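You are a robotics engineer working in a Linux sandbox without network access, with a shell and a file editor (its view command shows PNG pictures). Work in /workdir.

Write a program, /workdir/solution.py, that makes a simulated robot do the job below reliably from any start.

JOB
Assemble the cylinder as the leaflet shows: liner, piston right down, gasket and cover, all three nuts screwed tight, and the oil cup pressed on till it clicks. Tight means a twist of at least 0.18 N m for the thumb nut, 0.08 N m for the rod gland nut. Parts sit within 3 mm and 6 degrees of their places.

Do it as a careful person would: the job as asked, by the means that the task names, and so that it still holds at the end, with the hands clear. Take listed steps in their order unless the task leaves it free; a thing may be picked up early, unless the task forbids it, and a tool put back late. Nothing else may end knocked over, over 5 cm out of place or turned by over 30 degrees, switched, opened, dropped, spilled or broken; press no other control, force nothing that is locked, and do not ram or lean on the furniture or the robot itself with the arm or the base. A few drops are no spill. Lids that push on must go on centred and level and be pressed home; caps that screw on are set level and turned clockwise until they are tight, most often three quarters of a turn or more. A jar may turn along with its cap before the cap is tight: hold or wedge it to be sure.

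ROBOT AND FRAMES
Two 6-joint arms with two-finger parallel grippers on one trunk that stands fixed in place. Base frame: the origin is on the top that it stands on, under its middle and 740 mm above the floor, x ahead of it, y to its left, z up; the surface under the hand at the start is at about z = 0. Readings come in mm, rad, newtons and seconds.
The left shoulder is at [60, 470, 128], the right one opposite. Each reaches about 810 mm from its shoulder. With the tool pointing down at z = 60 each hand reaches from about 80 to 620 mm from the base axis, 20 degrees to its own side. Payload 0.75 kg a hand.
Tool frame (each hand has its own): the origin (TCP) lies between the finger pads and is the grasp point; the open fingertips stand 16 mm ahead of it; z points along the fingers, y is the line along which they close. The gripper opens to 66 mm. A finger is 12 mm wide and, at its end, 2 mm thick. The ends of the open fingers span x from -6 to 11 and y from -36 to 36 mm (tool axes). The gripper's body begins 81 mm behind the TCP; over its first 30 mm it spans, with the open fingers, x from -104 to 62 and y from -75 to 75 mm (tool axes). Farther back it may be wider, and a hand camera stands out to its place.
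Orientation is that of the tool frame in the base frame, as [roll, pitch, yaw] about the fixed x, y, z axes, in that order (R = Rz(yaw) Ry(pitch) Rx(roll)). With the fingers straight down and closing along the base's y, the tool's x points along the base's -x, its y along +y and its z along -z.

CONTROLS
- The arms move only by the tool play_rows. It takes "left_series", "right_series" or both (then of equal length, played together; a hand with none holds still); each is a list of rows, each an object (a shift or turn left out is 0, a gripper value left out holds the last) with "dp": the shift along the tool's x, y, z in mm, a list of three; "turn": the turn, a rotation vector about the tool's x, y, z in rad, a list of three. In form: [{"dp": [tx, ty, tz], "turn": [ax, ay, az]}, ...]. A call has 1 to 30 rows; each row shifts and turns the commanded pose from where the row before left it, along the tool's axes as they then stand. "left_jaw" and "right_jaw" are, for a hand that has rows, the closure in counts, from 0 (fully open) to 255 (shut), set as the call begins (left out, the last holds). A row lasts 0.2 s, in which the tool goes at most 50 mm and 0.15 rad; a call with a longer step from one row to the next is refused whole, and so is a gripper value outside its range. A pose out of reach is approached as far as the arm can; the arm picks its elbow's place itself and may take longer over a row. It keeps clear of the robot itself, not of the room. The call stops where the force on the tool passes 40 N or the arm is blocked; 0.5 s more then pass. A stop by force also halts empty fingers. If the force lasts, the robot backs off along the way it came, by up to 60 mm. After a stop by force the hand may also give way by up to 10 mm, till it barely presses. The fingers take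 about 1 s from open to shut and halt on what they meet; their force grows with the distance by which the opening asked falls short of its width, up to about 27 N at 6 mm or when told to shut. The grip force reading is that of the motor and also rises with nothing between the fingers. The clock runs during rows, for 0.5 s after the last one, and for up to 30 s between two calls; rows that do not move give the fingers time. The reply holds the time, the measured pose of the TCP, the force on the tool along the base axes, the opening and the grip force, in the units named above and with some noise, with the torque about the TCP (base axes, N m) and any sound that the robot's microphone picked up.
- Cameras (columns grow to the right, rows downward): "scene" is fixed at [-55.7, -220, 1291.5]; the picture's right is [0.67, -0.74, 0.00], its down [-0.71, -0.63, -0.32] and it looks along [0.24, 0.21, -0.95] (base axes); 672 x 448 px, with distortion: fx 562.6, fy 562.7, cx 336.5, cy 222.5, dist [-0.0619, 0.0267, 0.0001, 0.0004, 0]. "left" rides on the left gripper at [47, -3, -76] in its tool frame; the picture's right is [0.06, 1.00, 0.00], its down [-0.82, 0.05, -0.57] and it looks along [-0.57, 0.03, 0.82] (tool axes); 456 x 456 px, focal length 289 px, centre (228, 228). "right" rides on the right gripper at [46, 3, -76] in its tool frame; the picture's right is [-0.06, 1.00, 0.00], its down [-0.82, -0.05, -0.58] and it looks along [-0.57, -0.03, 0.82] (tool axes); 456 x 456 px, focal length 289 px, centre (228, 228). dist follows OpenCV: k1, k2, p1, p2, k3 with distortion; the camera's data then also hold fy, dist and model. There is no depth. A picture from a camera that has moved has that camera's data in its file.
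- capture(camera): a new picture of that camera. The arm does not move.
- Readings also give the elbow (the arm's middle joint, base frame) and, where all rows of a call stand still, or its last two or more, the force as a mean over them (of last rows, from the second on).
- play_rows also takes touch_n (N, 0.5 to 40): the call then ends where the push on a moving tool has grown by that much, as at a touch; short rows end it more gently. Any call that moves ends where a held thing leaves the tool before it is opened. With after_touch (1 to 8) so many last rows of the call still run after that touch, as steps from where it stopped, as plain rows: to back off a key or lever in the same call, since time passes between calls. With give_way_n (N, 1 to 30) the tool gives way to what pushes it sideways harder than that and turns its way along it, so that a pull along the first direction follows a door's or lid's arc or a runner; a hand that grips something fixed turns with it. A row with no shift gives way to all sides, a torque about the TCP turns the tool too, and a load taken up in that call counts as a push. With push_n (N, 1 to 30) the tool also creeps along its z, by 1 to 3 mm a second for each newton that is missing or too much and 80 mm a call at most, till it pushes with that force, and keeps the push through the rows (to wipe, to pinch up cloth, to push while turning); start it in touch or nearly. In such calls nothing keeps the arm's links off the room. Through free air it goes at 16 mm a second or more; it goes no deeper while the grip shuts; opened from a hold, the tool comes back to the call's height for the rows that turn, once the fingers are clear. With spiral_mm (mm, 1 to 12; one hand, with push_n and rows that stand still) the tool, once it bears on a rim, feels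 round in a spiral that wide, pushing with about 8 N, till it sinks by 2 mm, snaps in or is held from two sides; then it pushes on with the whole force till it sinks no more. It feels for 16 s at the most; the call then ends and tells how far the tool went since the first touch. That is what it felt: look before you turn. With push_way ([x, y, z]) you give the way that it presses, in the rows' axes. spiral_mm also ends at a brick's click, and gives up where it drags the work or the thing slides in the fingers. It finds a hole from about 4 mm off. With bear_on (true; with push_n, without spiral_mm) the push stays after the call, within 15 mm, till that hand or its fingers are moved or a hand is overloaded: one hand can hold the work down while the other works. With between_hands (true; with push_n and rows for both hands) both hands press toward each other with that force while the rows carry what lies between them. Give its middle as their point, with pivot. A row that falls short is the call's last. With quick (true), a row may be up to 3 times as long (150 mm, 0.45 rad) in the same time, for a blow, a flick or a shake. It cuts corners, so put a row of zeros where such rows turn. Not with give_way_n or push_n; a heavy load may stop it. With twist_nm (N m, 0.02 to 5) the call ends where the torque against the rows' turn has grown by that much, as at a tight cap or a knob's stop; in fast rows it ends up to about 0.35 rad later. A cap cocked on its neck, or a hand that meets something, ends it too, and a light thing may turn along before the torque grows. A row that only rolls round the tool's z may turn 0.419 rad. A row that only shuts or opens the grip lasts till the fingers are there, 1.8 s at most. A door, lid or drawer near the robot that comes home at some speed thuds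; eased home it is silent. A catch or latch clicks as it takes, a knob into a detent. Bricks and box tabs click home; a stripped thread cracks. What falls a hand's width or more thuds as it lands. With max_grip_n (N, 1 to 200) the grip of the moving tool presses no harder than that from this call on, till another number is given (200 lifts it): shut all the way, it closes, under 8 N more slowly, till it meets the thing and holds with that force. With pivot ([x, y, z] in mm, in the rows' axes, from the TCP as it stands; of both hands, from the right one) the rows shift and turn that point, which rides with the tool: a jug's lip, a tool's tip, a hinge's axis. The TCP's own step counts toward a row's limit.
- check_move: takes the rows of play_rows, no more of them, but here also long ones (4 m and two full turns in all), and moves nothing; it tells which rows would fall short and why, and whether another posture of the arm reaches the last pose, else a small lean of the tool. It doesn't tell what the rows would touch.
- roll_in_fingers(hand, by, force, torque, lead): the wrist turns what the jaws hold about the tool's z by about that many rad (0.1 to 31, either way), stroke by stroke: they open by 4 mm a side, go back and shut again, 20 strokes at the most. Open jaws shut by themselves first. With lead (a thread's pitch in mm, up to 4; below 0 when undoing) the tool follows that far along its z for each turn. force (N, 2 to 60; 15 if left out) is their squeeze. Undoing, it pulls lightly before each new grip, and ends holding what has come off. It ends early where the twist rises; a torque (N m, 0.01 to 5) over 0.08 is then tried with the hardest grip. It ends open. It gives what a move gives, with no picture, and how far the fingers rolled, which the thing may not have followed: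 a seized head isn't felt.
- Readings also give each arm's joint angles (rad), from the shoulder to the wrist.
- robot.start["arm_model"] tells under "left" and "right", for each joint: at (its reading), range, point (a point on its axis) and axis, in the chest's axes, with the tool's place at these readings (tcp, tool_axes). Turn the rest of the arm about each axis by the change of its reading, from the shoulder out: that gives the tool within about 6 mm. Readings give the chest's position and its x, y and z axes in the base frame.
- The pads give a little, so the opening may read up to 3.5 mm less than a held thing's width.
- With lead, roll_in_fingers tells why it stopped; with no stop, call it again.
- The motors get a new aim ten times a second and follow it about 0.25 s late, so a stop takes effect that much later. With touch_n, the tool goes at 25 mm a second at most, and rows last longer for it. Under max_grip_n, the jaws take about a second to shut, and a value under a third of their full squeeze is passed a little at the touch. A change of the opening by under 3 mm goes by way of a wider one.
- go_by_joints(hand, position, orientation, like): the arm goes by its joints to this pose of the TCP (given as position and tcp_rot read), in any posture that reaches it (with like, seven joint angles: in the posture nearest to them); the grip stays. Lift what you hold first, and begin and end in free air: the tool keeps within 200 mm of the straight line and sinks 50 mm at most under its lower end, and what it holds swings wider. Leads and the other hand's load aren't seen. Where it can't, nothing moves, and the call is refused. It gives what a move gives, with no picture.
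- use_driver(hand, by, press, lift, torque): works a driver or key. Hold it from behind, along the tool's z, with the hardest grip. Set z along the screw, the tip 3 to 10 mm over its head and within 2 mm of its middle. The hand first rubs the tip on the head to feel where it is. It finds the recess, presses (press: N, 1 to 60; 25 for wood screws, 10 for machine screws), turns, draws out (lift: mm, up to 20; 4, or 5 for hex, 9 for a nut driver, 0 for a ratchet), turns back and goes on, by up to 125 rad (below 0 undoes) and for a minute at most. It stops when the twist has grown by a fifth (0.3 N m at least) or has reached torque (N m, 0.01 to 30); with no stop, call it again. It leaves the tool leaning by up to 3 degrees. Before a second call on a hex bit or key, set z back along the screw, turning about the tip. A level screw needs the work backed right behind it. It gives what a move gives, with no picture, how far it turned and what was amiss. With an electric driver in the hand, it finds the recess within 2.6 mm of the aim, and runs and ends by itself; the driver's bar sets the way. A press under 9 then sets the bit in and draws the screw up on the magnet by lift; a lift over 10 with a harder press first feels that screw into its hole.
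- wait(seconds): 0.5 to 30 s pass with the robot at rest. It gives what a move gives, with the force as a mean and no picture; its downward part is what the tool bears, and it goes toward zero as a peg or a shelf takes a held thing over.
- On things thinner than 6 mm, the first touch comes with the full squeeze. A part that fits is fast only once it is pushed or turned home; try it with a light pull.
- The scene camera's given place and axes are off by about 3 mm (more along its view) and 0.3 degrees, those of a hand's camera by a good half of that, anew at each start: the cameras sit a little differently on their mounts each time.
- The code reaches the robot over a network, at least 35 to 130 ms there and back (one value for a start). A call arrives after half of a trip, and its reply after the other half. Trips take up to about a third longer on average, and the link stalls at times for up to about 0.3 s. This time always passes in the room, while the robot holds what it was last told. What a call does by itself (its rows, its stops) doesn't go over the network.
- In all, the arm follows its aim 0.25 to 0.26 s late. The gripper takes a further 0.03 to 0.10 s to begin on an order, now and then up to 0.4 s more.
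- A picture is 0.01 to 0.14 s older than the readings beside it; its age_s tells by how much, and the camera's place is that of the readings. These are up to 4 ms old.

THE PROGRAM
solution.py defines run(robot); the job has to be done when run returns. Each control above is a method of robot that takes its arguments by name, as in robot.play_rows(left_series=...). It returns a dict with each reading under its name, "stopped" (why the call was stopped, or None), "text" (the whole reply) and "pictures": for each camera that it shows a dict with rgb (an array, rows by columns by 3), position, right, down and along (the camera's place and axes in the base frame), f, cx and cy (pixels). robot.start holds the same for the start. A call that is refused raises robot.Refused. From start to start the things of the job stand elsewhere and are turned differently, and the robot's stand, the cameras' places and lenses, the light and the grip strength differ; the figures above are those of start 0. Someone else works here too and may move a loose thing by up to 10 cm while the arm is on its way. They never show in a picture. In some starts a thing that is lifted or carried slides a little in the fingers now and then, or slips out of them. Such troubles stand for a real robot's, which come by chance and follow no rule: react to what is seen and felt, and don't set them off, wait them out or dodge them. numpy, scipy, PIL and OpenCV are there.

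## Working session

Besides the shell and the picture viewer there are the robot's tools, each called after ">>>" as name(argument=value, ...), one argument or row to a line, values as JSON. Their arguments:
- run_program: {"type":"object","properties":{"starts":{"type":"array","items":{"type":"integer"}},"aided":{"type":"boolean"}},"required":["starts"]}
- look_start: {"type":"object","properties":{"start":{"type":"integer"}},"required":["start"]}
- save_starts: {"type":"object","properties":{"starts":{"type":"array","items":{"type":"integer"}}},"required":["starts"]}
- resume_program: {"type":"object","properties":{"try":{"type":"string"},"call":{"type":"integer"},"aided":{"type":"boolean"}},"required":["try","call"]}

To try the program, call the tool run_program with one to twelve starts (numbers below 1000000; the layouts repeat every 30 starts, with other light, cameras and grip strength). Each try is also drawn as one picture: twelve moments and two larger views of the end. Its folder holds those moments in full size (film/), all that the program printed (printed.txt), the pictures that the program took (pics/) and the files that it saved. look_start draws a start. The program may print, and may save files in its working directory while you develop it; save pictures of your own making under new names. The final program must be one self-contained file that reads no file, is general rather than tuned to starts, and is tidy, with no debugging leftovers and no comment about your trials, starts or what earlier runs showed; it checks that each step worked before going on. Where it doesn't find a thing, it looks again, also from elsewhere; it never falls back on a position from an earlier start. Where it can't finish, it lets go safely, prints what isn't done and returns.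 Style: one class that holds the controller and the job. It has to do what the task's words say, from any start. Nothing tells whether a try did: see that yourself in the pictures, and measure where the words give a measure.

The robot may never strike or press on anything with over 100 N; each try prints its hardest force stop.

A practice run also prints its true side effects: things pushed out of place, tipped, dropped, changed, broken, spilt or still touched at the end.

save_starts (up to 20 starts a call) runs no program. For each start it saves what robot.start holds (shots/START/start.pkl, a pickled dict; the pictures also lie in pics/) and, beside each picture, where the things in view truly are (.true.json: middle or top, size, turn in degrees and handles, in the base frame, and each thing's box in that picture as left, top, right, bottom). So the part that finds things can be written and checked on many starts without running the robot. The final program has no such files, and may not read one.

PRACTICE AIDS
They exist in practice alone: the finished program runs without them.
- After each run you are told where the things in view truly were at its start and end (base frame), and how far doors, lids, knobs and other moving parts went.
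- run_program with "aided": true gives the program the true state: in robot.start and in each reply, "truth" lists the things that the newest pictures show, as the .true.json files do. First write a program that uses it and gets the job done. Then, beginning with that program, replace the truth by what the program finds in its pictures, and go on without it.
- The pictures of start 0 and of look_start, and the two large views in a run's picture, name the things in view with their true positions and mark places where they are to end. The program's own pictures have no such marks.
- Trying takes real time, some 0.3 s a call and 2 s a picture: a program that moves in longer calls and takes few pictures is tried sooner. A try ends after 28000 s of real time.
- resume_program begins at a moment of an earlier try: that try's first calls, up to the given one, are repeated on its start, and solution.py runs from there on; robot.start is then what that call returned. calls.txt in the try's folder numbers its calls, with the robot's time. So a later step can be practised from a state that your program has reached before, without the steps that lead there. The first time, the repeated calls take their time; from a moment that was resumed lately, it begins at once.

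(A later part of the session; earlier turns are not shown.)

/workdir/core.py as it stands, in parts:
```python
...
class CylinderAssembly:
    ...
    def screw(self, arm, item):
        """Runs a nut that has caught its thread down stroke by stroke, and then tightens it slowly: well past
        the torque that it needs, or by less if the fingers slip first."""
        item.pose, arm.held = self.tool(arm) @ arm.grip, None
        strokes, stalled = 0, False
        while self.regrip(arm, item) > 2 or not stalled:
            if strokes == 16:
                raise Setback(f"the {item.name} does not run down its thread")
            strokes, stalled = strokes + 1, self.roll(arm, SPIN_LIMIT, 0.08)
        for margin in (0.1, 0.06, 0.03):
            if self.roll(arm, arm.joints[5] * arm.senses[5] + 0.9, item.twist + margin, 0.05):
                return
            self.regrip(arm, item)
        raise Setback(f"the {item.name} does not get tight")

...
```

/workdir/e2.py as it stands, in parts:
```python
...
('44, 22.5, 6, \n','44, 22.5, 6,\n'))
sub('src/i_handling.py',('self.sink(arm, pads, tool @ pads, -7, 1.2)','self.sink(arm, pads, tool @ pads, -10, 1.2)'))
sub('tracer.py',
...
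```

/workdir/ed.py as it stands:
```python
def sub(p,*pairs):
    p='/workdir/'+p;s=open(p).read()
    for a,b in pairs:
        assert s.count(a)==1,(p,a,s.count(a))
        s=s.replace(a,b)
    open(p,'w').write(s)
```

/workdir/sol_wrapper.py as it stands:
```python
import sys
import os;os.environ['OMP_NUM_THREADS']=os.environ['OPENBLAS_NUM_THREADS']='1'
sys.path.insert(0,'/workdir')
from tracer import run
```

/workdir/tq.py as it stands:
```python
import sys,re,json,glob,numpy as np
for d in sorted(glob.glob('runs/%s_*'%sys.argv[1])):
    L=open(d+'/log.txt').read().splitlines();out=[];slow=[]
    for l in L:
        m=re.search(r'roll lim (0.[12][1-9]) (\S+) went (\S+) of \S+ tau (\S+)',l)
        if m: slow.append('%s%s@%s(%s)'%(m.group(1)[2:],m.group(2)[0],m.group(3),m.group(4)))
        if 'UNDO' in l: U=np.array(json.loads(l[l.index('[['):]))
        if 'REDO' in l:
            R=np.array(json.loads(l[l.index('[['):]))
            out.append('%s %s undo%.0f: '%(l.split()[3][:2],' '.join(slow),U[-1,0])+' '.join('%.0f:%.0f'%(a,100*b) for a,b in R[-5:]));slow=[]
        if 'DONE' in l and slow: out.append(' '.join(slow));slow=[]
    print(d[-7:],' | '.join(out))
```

>>> run_program(
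  starts=[2,45,20,29,10,24,25,32,55,37,51,57],
  aided=true,
)

```text
start 2: the program ran to its end; ended at 1328 s after 1009 calls; force stops 0; side effects: none; picture: runs/034_start2/film.png
truly, at the start (base frame, mm): cylinder liner middle [290.0, 155.0, 37.0], turned -88.0 degrees; piston middle [393.0, 154.0, 59.0], turned 49.0 degrees; cover gasket middle [295.0, 265.0, 22.0], turned -90.0 degrees; cylinder cover middle [445.0, 242.0, 22.0], turned -14.0 degrees; thumb nut middle [319.0, -124.0, 22.0], turned 131.0 degrees; thumb nut middle [295.0, -243.0, 22.0], turned 165.0 degrees; rod gland nut middle [492.0, -108.0, 8.0], turned -105.0 degrees; oil cup middle [346.0, -227.0, 25.0], turned 57.0 degrees; cylinder casting middle [335.0, 20.0, 53.0], turned -90.0 degrees; cylinder board middle [350.0, 20.0, 11.0], turned -90.0 degrees; leaflet middle [625.0, 20.0, 133.0], turned -90.0 degrees
truly, at the end (base frame, mm): piston middle [335.0, 20.0, 73.0], turned 35.0 degrees; cover gasket middle [335.0, 20.0, 80.0], turned -90.0 degrees; cylinder cover middle [336.0, 20.0, 93.0], turned -90.0 degrees; thumb nut middle [336.0, 60.0, 100.0], turned 9.0 degrees; thumb nut middle [335.0, -20.0, 100.0], turned -28.0 degrees; rod gland nut middle [336.0, 20.0, 107.0], turned 150.0 degrees; oil cup middle [292.0, 21.0, 73.0], turned 13.0 degrees
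#533 698 STOPPED stopped in row 7 (right hand): the held thing left the tool; the commanded pose is now the measured one
Setback: the thumb nut is not in the fingers.
The cylinder is assembled.
#1008 1322 DONE oil cup

start 45: the program ran to its end; ended at 1080 s after 835 calls; force stops 0; side effects: none; picture: runs/034_start45/film.png
truly, at the start (base frame, mm): cylinder liner middle [190.0, 105.0, 37.0], turned -88.0 degrees; piston middle [388.0, 188.0, 50.0], turned 88.0 degrees; cover gasket middle [195.0, 215.0, 22.0], turned -90.0 degrees; cylinder cover middle [287.0, 183.0, 22.0], turned 84.0 degrees; thumb nut middle [206.0, -134.0, 22.0], turned 13.0 degrees; thumb nut middle [191.0, -292.0, 22.0], turned -50.0 degrees; rod gland nut middle [256.0, -152.0, 17.0], turned -70.0 degrees; oil cup middle [265.0, -203.0, 25.0], turned 83.0 degrees; cylinder casting middle [235.0, -30.0, 53.0], turned -90.0 degrees; cylinder board middle [250.0, -30.0, 11.0], turned -90.0 degrees; leaflet middle [521.0, -25.0, 133.0], turned -91.0 degrees
truly, at the end (base frame, mm): piston middle [236.0, -29.0, 73.0], turned 57.0 degrees; cover gasket middle [235.0, -29.0, 80.0], turned -90.0 degrees; cylinder cover middle [236.0, -30.0, 93.0], turned 89.0 degrees; thumb nut middle [236.0, 11.0, 100.0], turned 170.0 degrees; thumb nut middle [235.0, -69.0, 100.0], turned 94.0 degrees; rod gland nut middle [236.0, -30.0, 107.0], turned 95.0 degrees; oil cup middle [192.0, -29.0, 73.0], turned 23.0 degrees; cylinder casting middle [235.0, -29.0, 53.0], turned -90.0 degrees
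The cylinder is assembled.
#834 1075 DONE oil cup

start 20: the program ran to its end; ended at 1001 s after 816 calls; force stops 0; side effects: none; picture: runs/034_start20/film.png
truly, at the start (base frame, mm): cylinder liner middle [172.0, 109.0, 37.0], turned -28.0 degrees; piston middle [290.0, 67.0, 59.0], turned 82.0 degrees; cover gasket middle [145.0, 215.0, 22.0], turned -90.0 degrees; cylinder cover middle [306.0, 198.0, 22.0], turned -50.0 degrees; thumb nut middle [132.0, -202.0, 22.0], turned -75.0 degrees; thumb nut middle [201.0, -240.0, 22.0], turned 13.0 degrees; rod gland nut middle [335.0, -148.0, 8.0], turned 121.0 degrees; oil cup middle [281.0, -246.0, 25.0], turned -114.0 degrees; leaflet middle [475.0, -30.0, 133.0], turned -90.0 degrees; cylinder casting middle [185.0, -30.0, 53.0], turned -90.0 degrees; cylinder board middle [200.0, -30.0, 11.0], turned -90.0 degrees
truly, at the end (base frame, mm): piston middle [185.0, -30.0, 73.0], turned 67.0 degrees; cover gasket middle [185.0, -30.0, 80.0], turned -91.0 degrees; cylinder cover middle [185.0, -30.0, 93.0], turned -90.0 degrees; thumb nut middle [185.0, 10.0, 100.0], turned 53.0 degrees; thumb nut middle [185.0, -70.0, 100.0], turned 152.0 degrees; rod gland nut middle [185.0, -30.0, 107.0], turned -165.0 degrees; oil cup middle [142.0, -30.0, 73.0], turned -159.0 degrees; cylinder casting middle [185.0, -30.0, 53.0], turned -90.0 degrees
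The cylinder is assembled.
#815 996 DONE oil cup

start 29: the program ran to its end; ended at 1024 s after 783 calls; force stops 0; side effects: none; picture: runs/034_start29/film.png
truly, at the start (base frame, mm): cylinder liner middle [189.0, 116.0, 37.0], turned -122.0 degrees; piston middle [299.0, 122.0, 59.0], turned -81.0 degrees; cover gasket middle [145.0, 215.0, 22.0], turned -90.0 degrees; cylinder cover middle [306.0, 224.0, 22.0], turned 9.0 degrees; thumb nut middle [164.0, -170.0, 22.0], turned 169.0 degrees; thumb nut middle [193.0, -324.0, 22.0], turned 32.0 degrees; rod gland nut middle [275.0, -134.0, 17.0], turned 115.0 degrees; oil cup middle [280.0, -196.0, 25.0], turned -24.0 degrees; leaflet middle [475.0, -30.0, 133.0], turned -90.0 degrees; cylinder casting middle [185.0, -30.0, 53.0], turned -90.0 degrees; cylinder board middle [200.0, -30.0, 11.0], turned -90.0 degrees
truly, at the end (base frame, mm): piston middle [185.0, -30.0, 73.0], turned -97.0 degrees; cover gasket middle [185.0, -30.0, 80.0], turned -90.0 degrees; cylinder cover middle [185.0, -30.0, 93.0], turned -90.0 degrees; thumb nut middle [185.0, 10.0, 100.0], turned -60.0 degrees; thumb nut middle [185.0, -70.0, 100.0], turned 180.0 degrees; rod gland nut middle [185.0, -30.0, 107.0], turned -81.0 degrees; oil cup middle [142.0, -30.0, 73.0], turned -70.0 degrees
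The cylinder is assembled.
#782 1018 DONE oil cup

start 10: the program ran to its end; ended at 1386 s after 982 calls; force stops 0; side effects: none; picture: runs/034_start10/film.png
truly, at the start (base frame, mm): cylinder liner middle [140.0, 155.0, 37.0], turned -88.0 degrees; piston middle [255.0, 159.0, 59.0], turned 41.0 degrees; cover gasket middle [145.0, 265.0, 22.0], turned -90.0 degrees; cylinder cover middle [327.0, 312.0, 19.0], turned 11.0 degrees; thumb nut middle [171.0, -98.0, 22.0], turned -108.0 degrees; thumb nut middle [151.0, -212.0, 22.0], turned 76.0 degrees; rod gland nut middle [321.0, -105.0, 12.0], turned -38.0 degrees; oil cup middle [344.0, -168.0, 17.0], turned 143.0 degrees; leaflet middle [460.0, -58.0, 133.0], turned -93.0 degrees; cylinder casting middle [185.0, 20.0, 53.0], turned -90.0 degrees; cylinder board middle [200.0, 20.0, 11.0], turned -90.0 degrees
truly, at the end (base frame, mm): piston middle [185.0, 20.0, 73.0], turned 26.0 degrees; cylinder cover middle [185.0, 20.0, 93.0], turned -91.0 degrees; thumb nut middle [185.0, 60.0, 100.0], turned 23.0 degrees; thumb nut middle [184.0, -20.0, 100.0], turned -156.0 degrees; rod gland nut middle [185.0, 20.0, 107.0], turned -4.0 degrees; oil cup middle [142.0, 21.0, 73.0], turned -44.0 degrees; leaflet middle [460.0, -58.0, 133.0], turned -93.0 degrees
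Setback: the liner is not where it was.
The cylinder is assembled.
#981 1380 DONE oil cup

start 24: the program ran to its end; ended at 1256 s after 939 calls; force stops 0; side effects: none; picture: runs/034_start24/film.png
truly, at the start (base frame, mm): cylinder liner middle [138.0, 174.0, 37.0], turned -109.0 degrees; piston middle [303.0, 209.0, 59.0], turned -112.0 degrees; cover gasket middle [145.0, 315.0, 22.0], turned -90.0 degrees; cylinder cover middle [245.0, 370.0, 22.0], turned 168.0 degrees; thumb nut middle [179.0, -74.0, 22.0], turned 47.0 degrees; thumb nut middle [203.0, -150.0, 22.0], turned -58.0 degrees; rod gland nut middle [323.0, -61.0, 12.0], turned 172.0 degrees; oil cup middle [344.0, -146.0, 17.0], turned -15.0 degrees; leaflet middle [457.0, 58.0, 133.0], turned -91.0 degrees; cylinder casting middle [185.0, 70.0, 53.0], turned -90.0 degrees; cylinder board middle [200.0, 70.0, 11.0], turned -90.0 degrees
truly, at the end (base frame, mm): piston middle [185.0, 70.0, 73.0], turned -142.0 degrees; cover gasket middle [185.0, 71.0, 80.0], turned -90.0 degrees; cylinder cover middle [185.0, 70.0, 93.0], turned 90.0 degrees; thumb nut middle [185.0, 110.0, 100.0], turned 175.0 degrees; thumb nut middle [185.0, 30.0, 100.0], turned 86.0 degrees; rod gland nut middle [185.0, 70.0, 107.0], turned -163.0 degrees; oil cup middle [142.0, 70.0, 73.0], turned 11.0 degrees; cylinder casting middle [185.0, 70.0, 53.0], turned -90.0 degrees; cylinder board middle [200.0, 70.0, 11.0], turned -90.0 degrees; leaflet middle [458.0, 58.0, 133.0], turned -91.0 degrees
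The cylinder is assembled.
#938 1252 DONE oil cup

start 25: the program ran to its end; ended at 1242 s after 955 calls; force stops 0; side effects: none; picture: runs/034_start25/film.png
truly, at the start (base frame, mm): cylinder liner middle [240.0, 205.0, 37.0], turned -88.0 degrees; piston middle [364.0, 193.0, 59.0], turned -42.0 degrees; cover gasket middle [245.0, 315.0, 22.0], turned -90.0 degrees; cylinder cover middle [402.0, 335.0, 22.0], turned -155.0 degrees; thumb nut middle [224.0, -89.0, 22.0], turned -142.0 degrees; thumb nut middle [280.0, -206.0, 22.0], turned -49.0 degrees; rod gland nut middle [407.0, -29.0, 17.0], turned 154.0 degrees; oil cup middle [302.0, -126.0, 25.0], turned -180.0 degrees; cylinder casting middle [285.0, 70.0, 53.0], turned -90.0 degrees; cylinder board middle [300.0, 70.0, 11.0], turned -90.0 degrees; leaflet middle [566.0, 61.0, 133.0], turned -90.0 degrees
truly, at the end (base frame, mm): piston middle [286.0, 71.0, 73.0], turned -56.0 degrees; cover gasket middle [286.0, 71.0, 80.0], turned -90.0 degrees; cylinder cover middle [286.0, 71.0, 93.0], turned 90.0 degrees; thumb nut middle [285.0, 111.0, 100.0], turned 23.0 degrees; thumb nut middle [285.0, 31.0, 100.0], turned 12.0 degrees; rod gland nut middle [286.0, 71.0, 107.0], turned 5.0 degrees; oil cup middle [242.0, 71.0, 73.0], turned 135.0 degrees; cylinder casting middle [285.0, 71.0, 53.0], turned -90.0 degrees; cylinder board middle [300.0, 70.0, 11.0], turned -90.0 degrees
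Setback: the thumb nut is not where it was.
The cylinder is assembled.
#954 1236 DONE oil cup

start 32: the program ran to its end; ended at 1195 s after 956 calls; force stops 0; side effects: none; picture: runs/034_start32/film.png
truly, at the start (base frame, mm): cylinder liner middle [290.0, 155.0, 37.0], turned -88.0 degrees; piston middle [393.0, 154.0, 59.0], turned 49.0 degrees; cover gasket middle [295.0, 265.0, 22.0], turned -90.0 degrees; cylinder cover middle [445.0, 242.0, 22.0], turned -14.0 degrees; thumb nut middle [319.0, -124.0, 22.0], turned 131.0 degrees; thumb nut middle [295.0, -243.0, 22.0], turned 165.0 degrees; rod gland nut middle [492.0, -108.0, 8.0], turned -105.0 degrees; oil cup middle [346.0, -227.0, 25.0], turned 57.0 degrees; cylinder casting middle [335.0, 20.0, 53.0], turned -90.0 degrees; cylinder board middle [350.0, 20.0, 11.0], turned -90.0 degrees; leaflet middle [625.0, 20.0, 133.0], turned -90.0 degrees
truly, at the end (base frame, mm): piston middle [336.0, 19.0, 73.0], turned 35.0 degrees; cover gasket middle [336.0, 20.0, 80.0], turned -90.0 degrees; cylinder cover middle [336.0, 20.0, 93.0], turned -90.0 degrees; thumb nut middle [336.0, 60.0, 100.0], turned 6.0 degrees; thumb nut middle [336.0, -20.0, 100.0], turned -65.0 degrees; rod gland nut middle [336.0, 20.0, 107.0], turned 149.0 degrees; oil cup middle [293.0, 20.0, 73.0], turned 12.0 degrees
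Setback: the thumb nut is not where it was.
The cylinder is assembled.
#955 1189 DONE oil cup

start 55: the program ran to its end; ended at 1234 s after 1056 calls; force stops 0; side effects: none; picture: runs/034_start55/film.png
truly, at the start (base frame, mm): cylinder liner middle [240.0, 205.0, 37.0], turned -88.0 degrees; piston middle [364.0, 193.0, 59.0], turned -42.0 degrees; cover gasket middle [245.0, 315.0, 22.0], turned -90.0 degrees; cylinder cover middle [402.0, 335.0, 22.0], turned -155.0 degrees; thumb nut middle [224.0, -89.0, 22.0], turned -142.0 degrees; thumb nut middle [280.0, -206.0, 22.0], turned -49.0 degrees; rod gland nut middle [407.0, -29.0, 17.0], turned 154.0 degrees; oil cup middle [302.0, -126.0, 25.0], turned -180.0 degrees; cylinder casting middle [285.0, 70.0, 53.0], turned -90.0 degrees; cylinder board middle [300.0, 70.0, 11.0], turned -90.0 degrees; leaflet middle [566.0, 61.0, 133.0], turned -90.0 degrees
truly, at the end (base frame, mm): piston middle [285.0, 69.0, 73.0], turned -57.0 degrees; cover gasket middle [285.0, 69.0, 80.0], turned -91.0 degrees; cylinder cover middle [285.0, 69.0, 93.0], turned 89.0 degrees; thumb nut middle [286.0, 109.0, 100.0], turned 13.0 degrees; thumb nut middle [285.0, 29.0, 100.0], turned 108.0 degrees; rod gland nut middle [285.0, 69.0, 107.0], turned -10.0 degrees; oil cup middle [242.0, 70.0, 73.0], turned 135.0 degrees; cylinder casting middle [285.0, 69.0, 53.0], turned -91.0 degrees; cylinder board middle [300.0, 70.0, 11.0], turned -90.0 degrees
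The cylinder is assembled.
#1055 1228 DONE oil cup

start 37: the program ran to its end; ended at 1135 s after 885 calls; force stops 0; side effects: none; picture: runs/034_start37/film.png
truly, at the start (base frame, mm): cylinder liner middle [158.0, 222.0, 37.0], turned 137.0 degrees; piston middle [288.0, 162.0, 59.0], turned 38.0 degrees; cover gasket middle [145.0, 315.0, 22.0], turned -90.0 degrees; cylinder cover middle [272.0, 335.0, 22.0], turned 63.0 degrees; thumb nut middle [191.0, -77.0, 22.0], turned -115.0 degrees; thumb nut middle [210.0, -206.0, 22.0], turned 157.0 degrees; rod gland nut middle [318.0, -44.0, 13.0], turned 153.0 degrees; oil cup middle [255.0, -161.0, 25.0], turned 6.0 degrees; leaflet middle [458.0, 94.0, 133.0], turned -89.0 degrees; cylinder casting middle [185.0, 70.0, 53.0], turned -90.0 degrees
truly, at the end (base frame, mm): piston middle [186.0, 70.0, 73.0], turned 23.0 degrees; cover gasket middle [185.0, 70.0, 80.0], turned -91.0 degrees; cylinder cover middle [185.0, 70.0, 93.0], turned 89.0 degrees; thumb nut middle [186.0, 110.0, 100.0], turned 0.0 degrees; thumb nut middle [185.0, 30.0, 100.0], turned -57.0 degrees; rod gland nut middle [185.0, 70.0, 107.0], turned 136.0 degrees; oil cup middle [142.0, 71.0, 73.0], turned 125.0 degrees; leaflet middle [458.0, 94.0, 133.0], turned -89.0 degrees; cylinder casting middle [185.0, 70.0, 53.0], turned -91.0 degrees; cylinder board middle [200.0, 70.0, 11.0], turned -90.0 degrees
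Setback: the gland nut is not where it was.
The cylinder is assembled.
#884 1128 DONE oil cup

start 51: the program ran to its end; ended at 1324 s after 916 calls; force stops 0; side effects: none; picture: runs/034_start51/film.png
truly, at the start (base frame, mm): cylinder liner middle [225.0, 148.0, 37.0], turned -121.0 degrees; piston middle [416.0, 91.0, 38.0], turned -109.0 degrees; cover gasket middle [195.0, 265.0, 22.0], turned -90.0 degrees; cylinder cover middle [382.0, 302.0, 19.0], turned 40.0 degrees; thumb nut middle [237.0, -115.0, 22.0], turned 38.0 degrees; thumb nut middle [263.0, -200.0, 22.0], turned 36.0 degrees; rod gland nut middle [330.0, -97.0, 17.0], turned 51.0 degrees; oil cup middle [388.0, -46.0, 16.0], turned -3.0 degrees; cylinder casting middle [235.0, 20.0, 53.0], turned -90.0 degrees; leaflet middle [525.0, 20.0, 133.0], turned -90.0 degrees; cylinder board middle [250.0, 20.0, 11.0], turned -90.0 degrees
truly, at the end (base frame, mm): piston middle [235.0, 19.0, 73.0], turned 3.0 degrees; cover gasket middle [235.0, 20.0, 80.0], turned -91.0 degrees; cylinder cover middle [235.0, 20.0, 93.0], turned -90.0 degrees; thumb nut middle [235.0, 60.0, 100.0], turned 169.0 degrees; thumb nut middle [234.0, -20.0, 100.0], turned -179.0 degrees; rod gland nut middle [235.0, 20.0, 107.0], turned -144.0 degrees; oil cup middle [192.0, 20.0, 73.0], turned -19.0 degrees
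#131 280 HEARD thud
#131 280 STOPPED stopped in row 18 (left hand): the held thing left the tool; the commanded pose is now the measured one
Setback: the arm was stopped on its way: stopped in row 18 (left hand): the held thing left the tool; the commanded pose is now the measured one.
The cylinder is assembled.
#915 1319 DONE oil cup

start 57: the program ran to its end; ended at 1088 s after 833 calls; force stops 0; side effects: none; picture: runs/034_start57/film.png
truly, at the start (base frame, mm): cylinder liner middle [213.0, 184.0, 37.0], turned -9.0 degrees; piston middle [334.0, 200.0, 59.0], turned 121.0 degrees; cover gasket middle [195.0, 315.0, 22.0], turned -90.0 degrees; cylinder cover middle [333.0, 293.0, 22.0], turned -124.0 degrees; thumb nut middle [235.0, -26.0, 22.0], turned 169.0 degrees; thumb nut middle [201.0, -169.0, 22.0], turned -78.0 degrees; rod gland nut middle [328.0, -93.0, 17.0], turned 179.0 degrees; oil cup middle [295.0, -221.0, 25.0], turned -131.0 degrees; cylinder casting middle [235.0, 70.0, 53.0], turned -90.0 degrees; cylinder board middle [250.0, 70.0, 11.0], turned -90.0 degrees; leaflet middle [505.0, 119.0, 133.0], turned -92.0 degrees
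truly, at the end (base frame, mm): piston middle [236.0, 70.0, 73.0], turned 106.0 degrees; cover gasket middle [236.0, 69.0, 80.0], turned -90.0 degrees; cylinder cover middle [236.0, 70.0, 93.0], turned -91.0 degrees; thumb nut middle [236.0, 110.0, 100.0], turned -64.0 degrees; thumb nut middle [235.0, 30.0, 100.0], turned 67.0 degrees; rod gland nut middle [236.0, 70.0, 107.0], turned 14.0 degrees; oil cup middle [193.0, 70.0, 73.0], turned -161.0 degrees; cylinder casting middle [236.0, 70.0, 53.0], turned -90.0 degrees; leaflet middle [505.0, 119.0, 133.0], turned -92.0 degrees; cylinder board middle [250.0, 70.0, 11.0], turned -90.0 degrees
The cylinder is assembled.
#832 1082 DONE oil cup
```

```bash
cd /workdir; python3 tq.py 034; grep -h UNDO runs/034*/log.txt | awk '{print $(NF-3),$(NF-2)}' | tr '\n' ';'; echo; grep -c "sight" runs/034_start55/log.txt;  grep -E "===|approach.*False|caught|sink|plan" runs/034_start55/log.txt | cut -c1-110 | sed 's/  */ /g' | sed -n 14,50p
```

```text
start10 th 28F@0.87(0.24) 24T@0.49(-0.10) undo-54: -8:18 -5:24 -3:25 -1:33 1:32 | th 28F@0.88(0.09) 24T@0.41(-0.11) undo-1: 0:27 | gl 18T@0.58(-0.13) undo-56: -11:12 -7:14 -5:20 -1:20 0:22
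_start2 th 28F@0.87(0.16) 24T@0.75(-0.05) undo-54: -9:14 -6:25 -4:21 -2:31 0:33 | th 28F@0.88(0.10) 24T@0.24(-0.10) undo-55: -1:6 -1:20 -1:24 -1:12 0:31 | gl 18T@0.58(-0.07) undo-57: -14:15 -10:17 -8:15 -4:20 0:20
start20 th 28T@0.38(-0.10) undo-1: -1:20 0:13 | th 28F@0.87(0.21) 24T@0.25(-0.10) undo-54: -2:17 -2:29 -1:35 -1:33 0:17 | gl 18T@0.70(-0.16) undo-57: -14:12 -10:14 -6:21 -2:16 0:28
start24 th 28F@0.87(0.28) 24T@0.83(-0.10) undo-1: -1:10 0:15 | th 28F@0.87(0.25) 24T@0.17(-0.07) undo-55: -7:23 -4:24 -2:26 -1:27 0:31 | gl 18T@0.10(-0.10) undo-57: -14:14 -10:13 -6:17 -2:15 0:25
start25 th 28T@0.52(-0.03) undo-32: -4:17 -4:25 -3:5 -2:38 1:44 | th 28T@0.53(0.04) undo-35: -3:15 -2:22 -2:30 -1:34 0:39 | gl 18T@0.44(-0.19) undo-56: -13:10 -9:15 -5:16 -2:18 1:25
start29 th 28F@0.88(0.18) 24T@0.33(-0.11) undo-54: -7:13 -5:25 -3:27 -1:31 0:31 | th 28F@0.86(0.26) 24T@0.04(-0.09) undo0: 0:29 | gl 18T@0.70(-0.14) undo-57: -11:15 -9:12 -6:20 -2:14 0:24
start32 th 28T@0.37(-0.12) undo-57: -8:21 -6:22 -4:25 -1:28 1:40 | th 28T@0.53(-0.15) undo-57: -10:17 -7:22 -4:23 -1:28 1:33 | gl 18T@0.13(-0.15) undo-57: -15:13 -11:16 -7:24 -3:19 0:23
start37 th 28F@0.88(0.22) 24T@0.58(-0.12) undo-31: -2:31 -2:30 -1:36 -1:21 0:38 | th 28F@0.87(0.24) 24T@0.74(-0.09) undo-54: -2:22 -2:30 -2:32 -2:20 -1:17 | gl 18T@0.51(-0.06) undo-57: -14:16 -11:17 -7:26 -3:16 0:18
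start45 th 28T@0.85(-0.12) undo-1: -1:18 -1:27 0:24 | th 28F@0.88(0.14) 24T@0.68(-0.03) undo-35: -1:19 -1:25 -1:10 -1:12 0:27 | gl 18T@0.76(-0.08) undo-56: -14:17 -10:14 -6:15 -2:15 0:21
start51 th 28T@0.59(-0.09) undo-56: -10:14 -7:22 -5:29 -2:30 0:39 | th 28T@0.37(-0.07) undo-57: -10:18 -7:18 -4:30 -2:28 0:37 | gl 18T@0.29(-0.20) undo-56: -13:14 -10:20 -6:19 -2:20 0:38
start55 th 28T@0.26(-0.15) undonan: nan:27 nan:36 nan:42 nan:39 nan:41 | th 28T@0.44(-0.08) undonan: nan:18 nan:27 nan:26 nan:25 nan:19 | gl 18T@0.29(-0.14) undonan: nan:34 nan:12 nan:23 nan:21 nan:24
start57 th 28F@0.87(0.24) 24T@0.30(-0.14) undo-57: -7:29 -4:30 -2:37 -1:38 0:33 | th 28T@0.32(-0.12) undo-55: -10:19 -7:21 -4:29 -1:35 1:37 | gl 18T@0.48(-0.05) undo-57: -14:14 -10:17 -7:20 -3:21 0:24
24.0 24.0;-156.0 -156.0;-4.0 -4.0;9.0 9.0;-28.0 -28.0;150.0 150.0;53.0 53.0;152.0 152.0;-165.0 -165.0;175.0 175.0;86.0 86.0;-163.0 -163.0;24.0 24.0;12.0 12.0;6.0 6.0;-60.0 -60.0;180.0 180.0;-81.0 -81.0;8.0 8.0;-65.0 -64.0;149.0 149.0;0.0 0.0;-58.0 -58.0;136.0 136.0;170.0 170.0;94.0 94.0;95.0 95.0;170.0 170.0;-179.0 -179.0;-144.0 -144.0;nan nan;nan nan;nan nan;-64.0 -64.0;68.0 68.0;14.0 14.0;
46
#193 250 plan gasket left 1 0 tilt 0 None 1s
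#238 296 sink to 11.1: 6 steps [0.67 -0.47 9.91 | 0.64 0.37 0.03] F [ 1.1 -2. 3.1] ['0', '-2', '-1', '1', 
#241 298 sink to 7.5: 1 steps [0.27 -0.34 8.20 | 0.73 0.19 -0.14] F [ 0.6 -1.7 3.8] ['4']
#241 298 caught True [ 0.27 -0.34 8.2 ]
#246 303 === part 3
#246 303 plan cover left 14.5 0 tilt 0 None 5s
#286 352 sink to 35.4: 4 steps [-0.16 0.73 36.07 | 0.22 -0.09 -0.00] F [ 1. -1.1 -0.6] ['3', '0', '-0', '-1
#299 364 sink to -3.0: 11 steps [-0.11 -0.37 -0.31 | 0.04 0.02 -0.07] F [ 1.8 -2.7 10.4] ['1', '2', '2', '2'
#299 364 caught True [-0.11 -0.37 -0.31]
#304 370 === part 4
#304 370 plan thumb nut right 19 0 tilt 0 (array([122.76, -80.27, 0. ]), np.float64(0.0)) 7s
#342 420 sink to -2.5: 5 steps [0.28 -0.48 -0.23 | 0.15 -0.02 0.15] F [-1.3 -3.7 12.3] ['3', '4', '5', '8', 
#347 425 plan thumb nut left 19 0 tilt 0 None 2s
#366 452 approach 0 False 5 steps [-0.85 1.66 -3.01 | 0.30 0.13 0.03] F [-2.4 12.2 0.3]
#407 494 sink to 1.9: 4 steps [0.63 -0.04 5.50 | -0.19 -0.15 0.02] F [ 0.6 -3.4 12.3] ['4', '4', '11', '12']
#412 502 caught True [-0.02 0.69 3.86]
#539 657 === part 5
#539 657 plan thumb nut right 19 0 tilt 0 None 1s
#581 706 sink to 1.9: 3 steps [-0.51 -0.13 5.85 | -1.82 0.86 0.02] F [ 7.1 15.9 9.8] ['3', '5', '10']
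#586 714 caught True [-0.44 -0.08 4.65]
#710 869 === part 6
#710 869 plan gland nut right 10 0 tilt 0 (array([122.76, -80.27, 0. ]), np.float64(0.0)) 7s
#734 900 approach 0 False 7 steps [-1.37 -1.89 -1.98 | 0.95 -0.60 -0.22] F [-0.6 -1.5 -2. ]
#771 939 sink to -2.5: 5 steps [-0.08 0.44 0.14 | 0.17 -0.04 0.23] F [-0.8 -4.1 10.1] ['4', '4', '3', '6', '
#776 944 plan gland nut left 10 0 tilt 0 None 2s
#794 970 approach 0 False 6 steps [1.32 1.65 -2.48 | 0.48 -0.06 0.21] F [-1.3 10.6 1.5]
#831 1009 approach 24.5 False 5 steps [0.39 0.89 -1.87 | 0.17 -0.10 0.12] F [ 2.4 -4. 2.6]
#848 1023 approach 24.5 False 6 steps [-0.94 0.22 -1.43 | -0.40 -0.19 -0.50] F [ 6.6 -11.6 0.9]
#870 1041 sink to 16.5: 4 steps [0.00 0.60 13.77 | 0.09 0.05 -0.01] F [ 2.6 -3.5 2.2] ['4', '4', '4', '2']
#877 1047 sink to -3.0: 5 steps [0.13 -0.82 2.54 | -0.24 0.00 -0.15] F [ 2. -4. 13.6] ['3', '3', '1', '7',
#880 1052 caught True [ 0.35 -0.9 1.72]
#983 1155 === part 7
#983 1155 plan oil cup right 21 15 tilt 0 None 1s
#1022 1200 approach 10.4 False 4 steps [-0.97 -0.55 -1.76 | -0.71 0.33 0.05] F [-1. -4.1 0. ]
#1032 1209 approach 19.4 False 7 steps [-0.21 -0.07 -3.35 | 0.52 -0.04 0.28] F [ 4.3 18.5 0.8]
#1044 1218 sink to 2.4: 6 steps [-0.80 0.32 3.08 | 0.95 -0.25 0.46] F [ 2.1 12.4 1.4] ['2', '1', '2', '0', 
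#1050 1223 sink to -3.0: 4 steps [-0.66 0.54 0.47 | 2.10 -0.64 0.39] F [1.3 7.8 9.9] ['5', '7', '8', '10']
```

```bash
cd /workdir && python3 - <<'E'
from ed import sub
sub('src/i_handling.py',('(0.1, 0.06, 0.03)','(0.09, 0.06, 0.035, 0.015)'))
E
python3 build.py; cp core.py good2.py; sed 's/from tracer/from dropper/' sol_wrapper.py > solution.py
```

```text
(no output)
```

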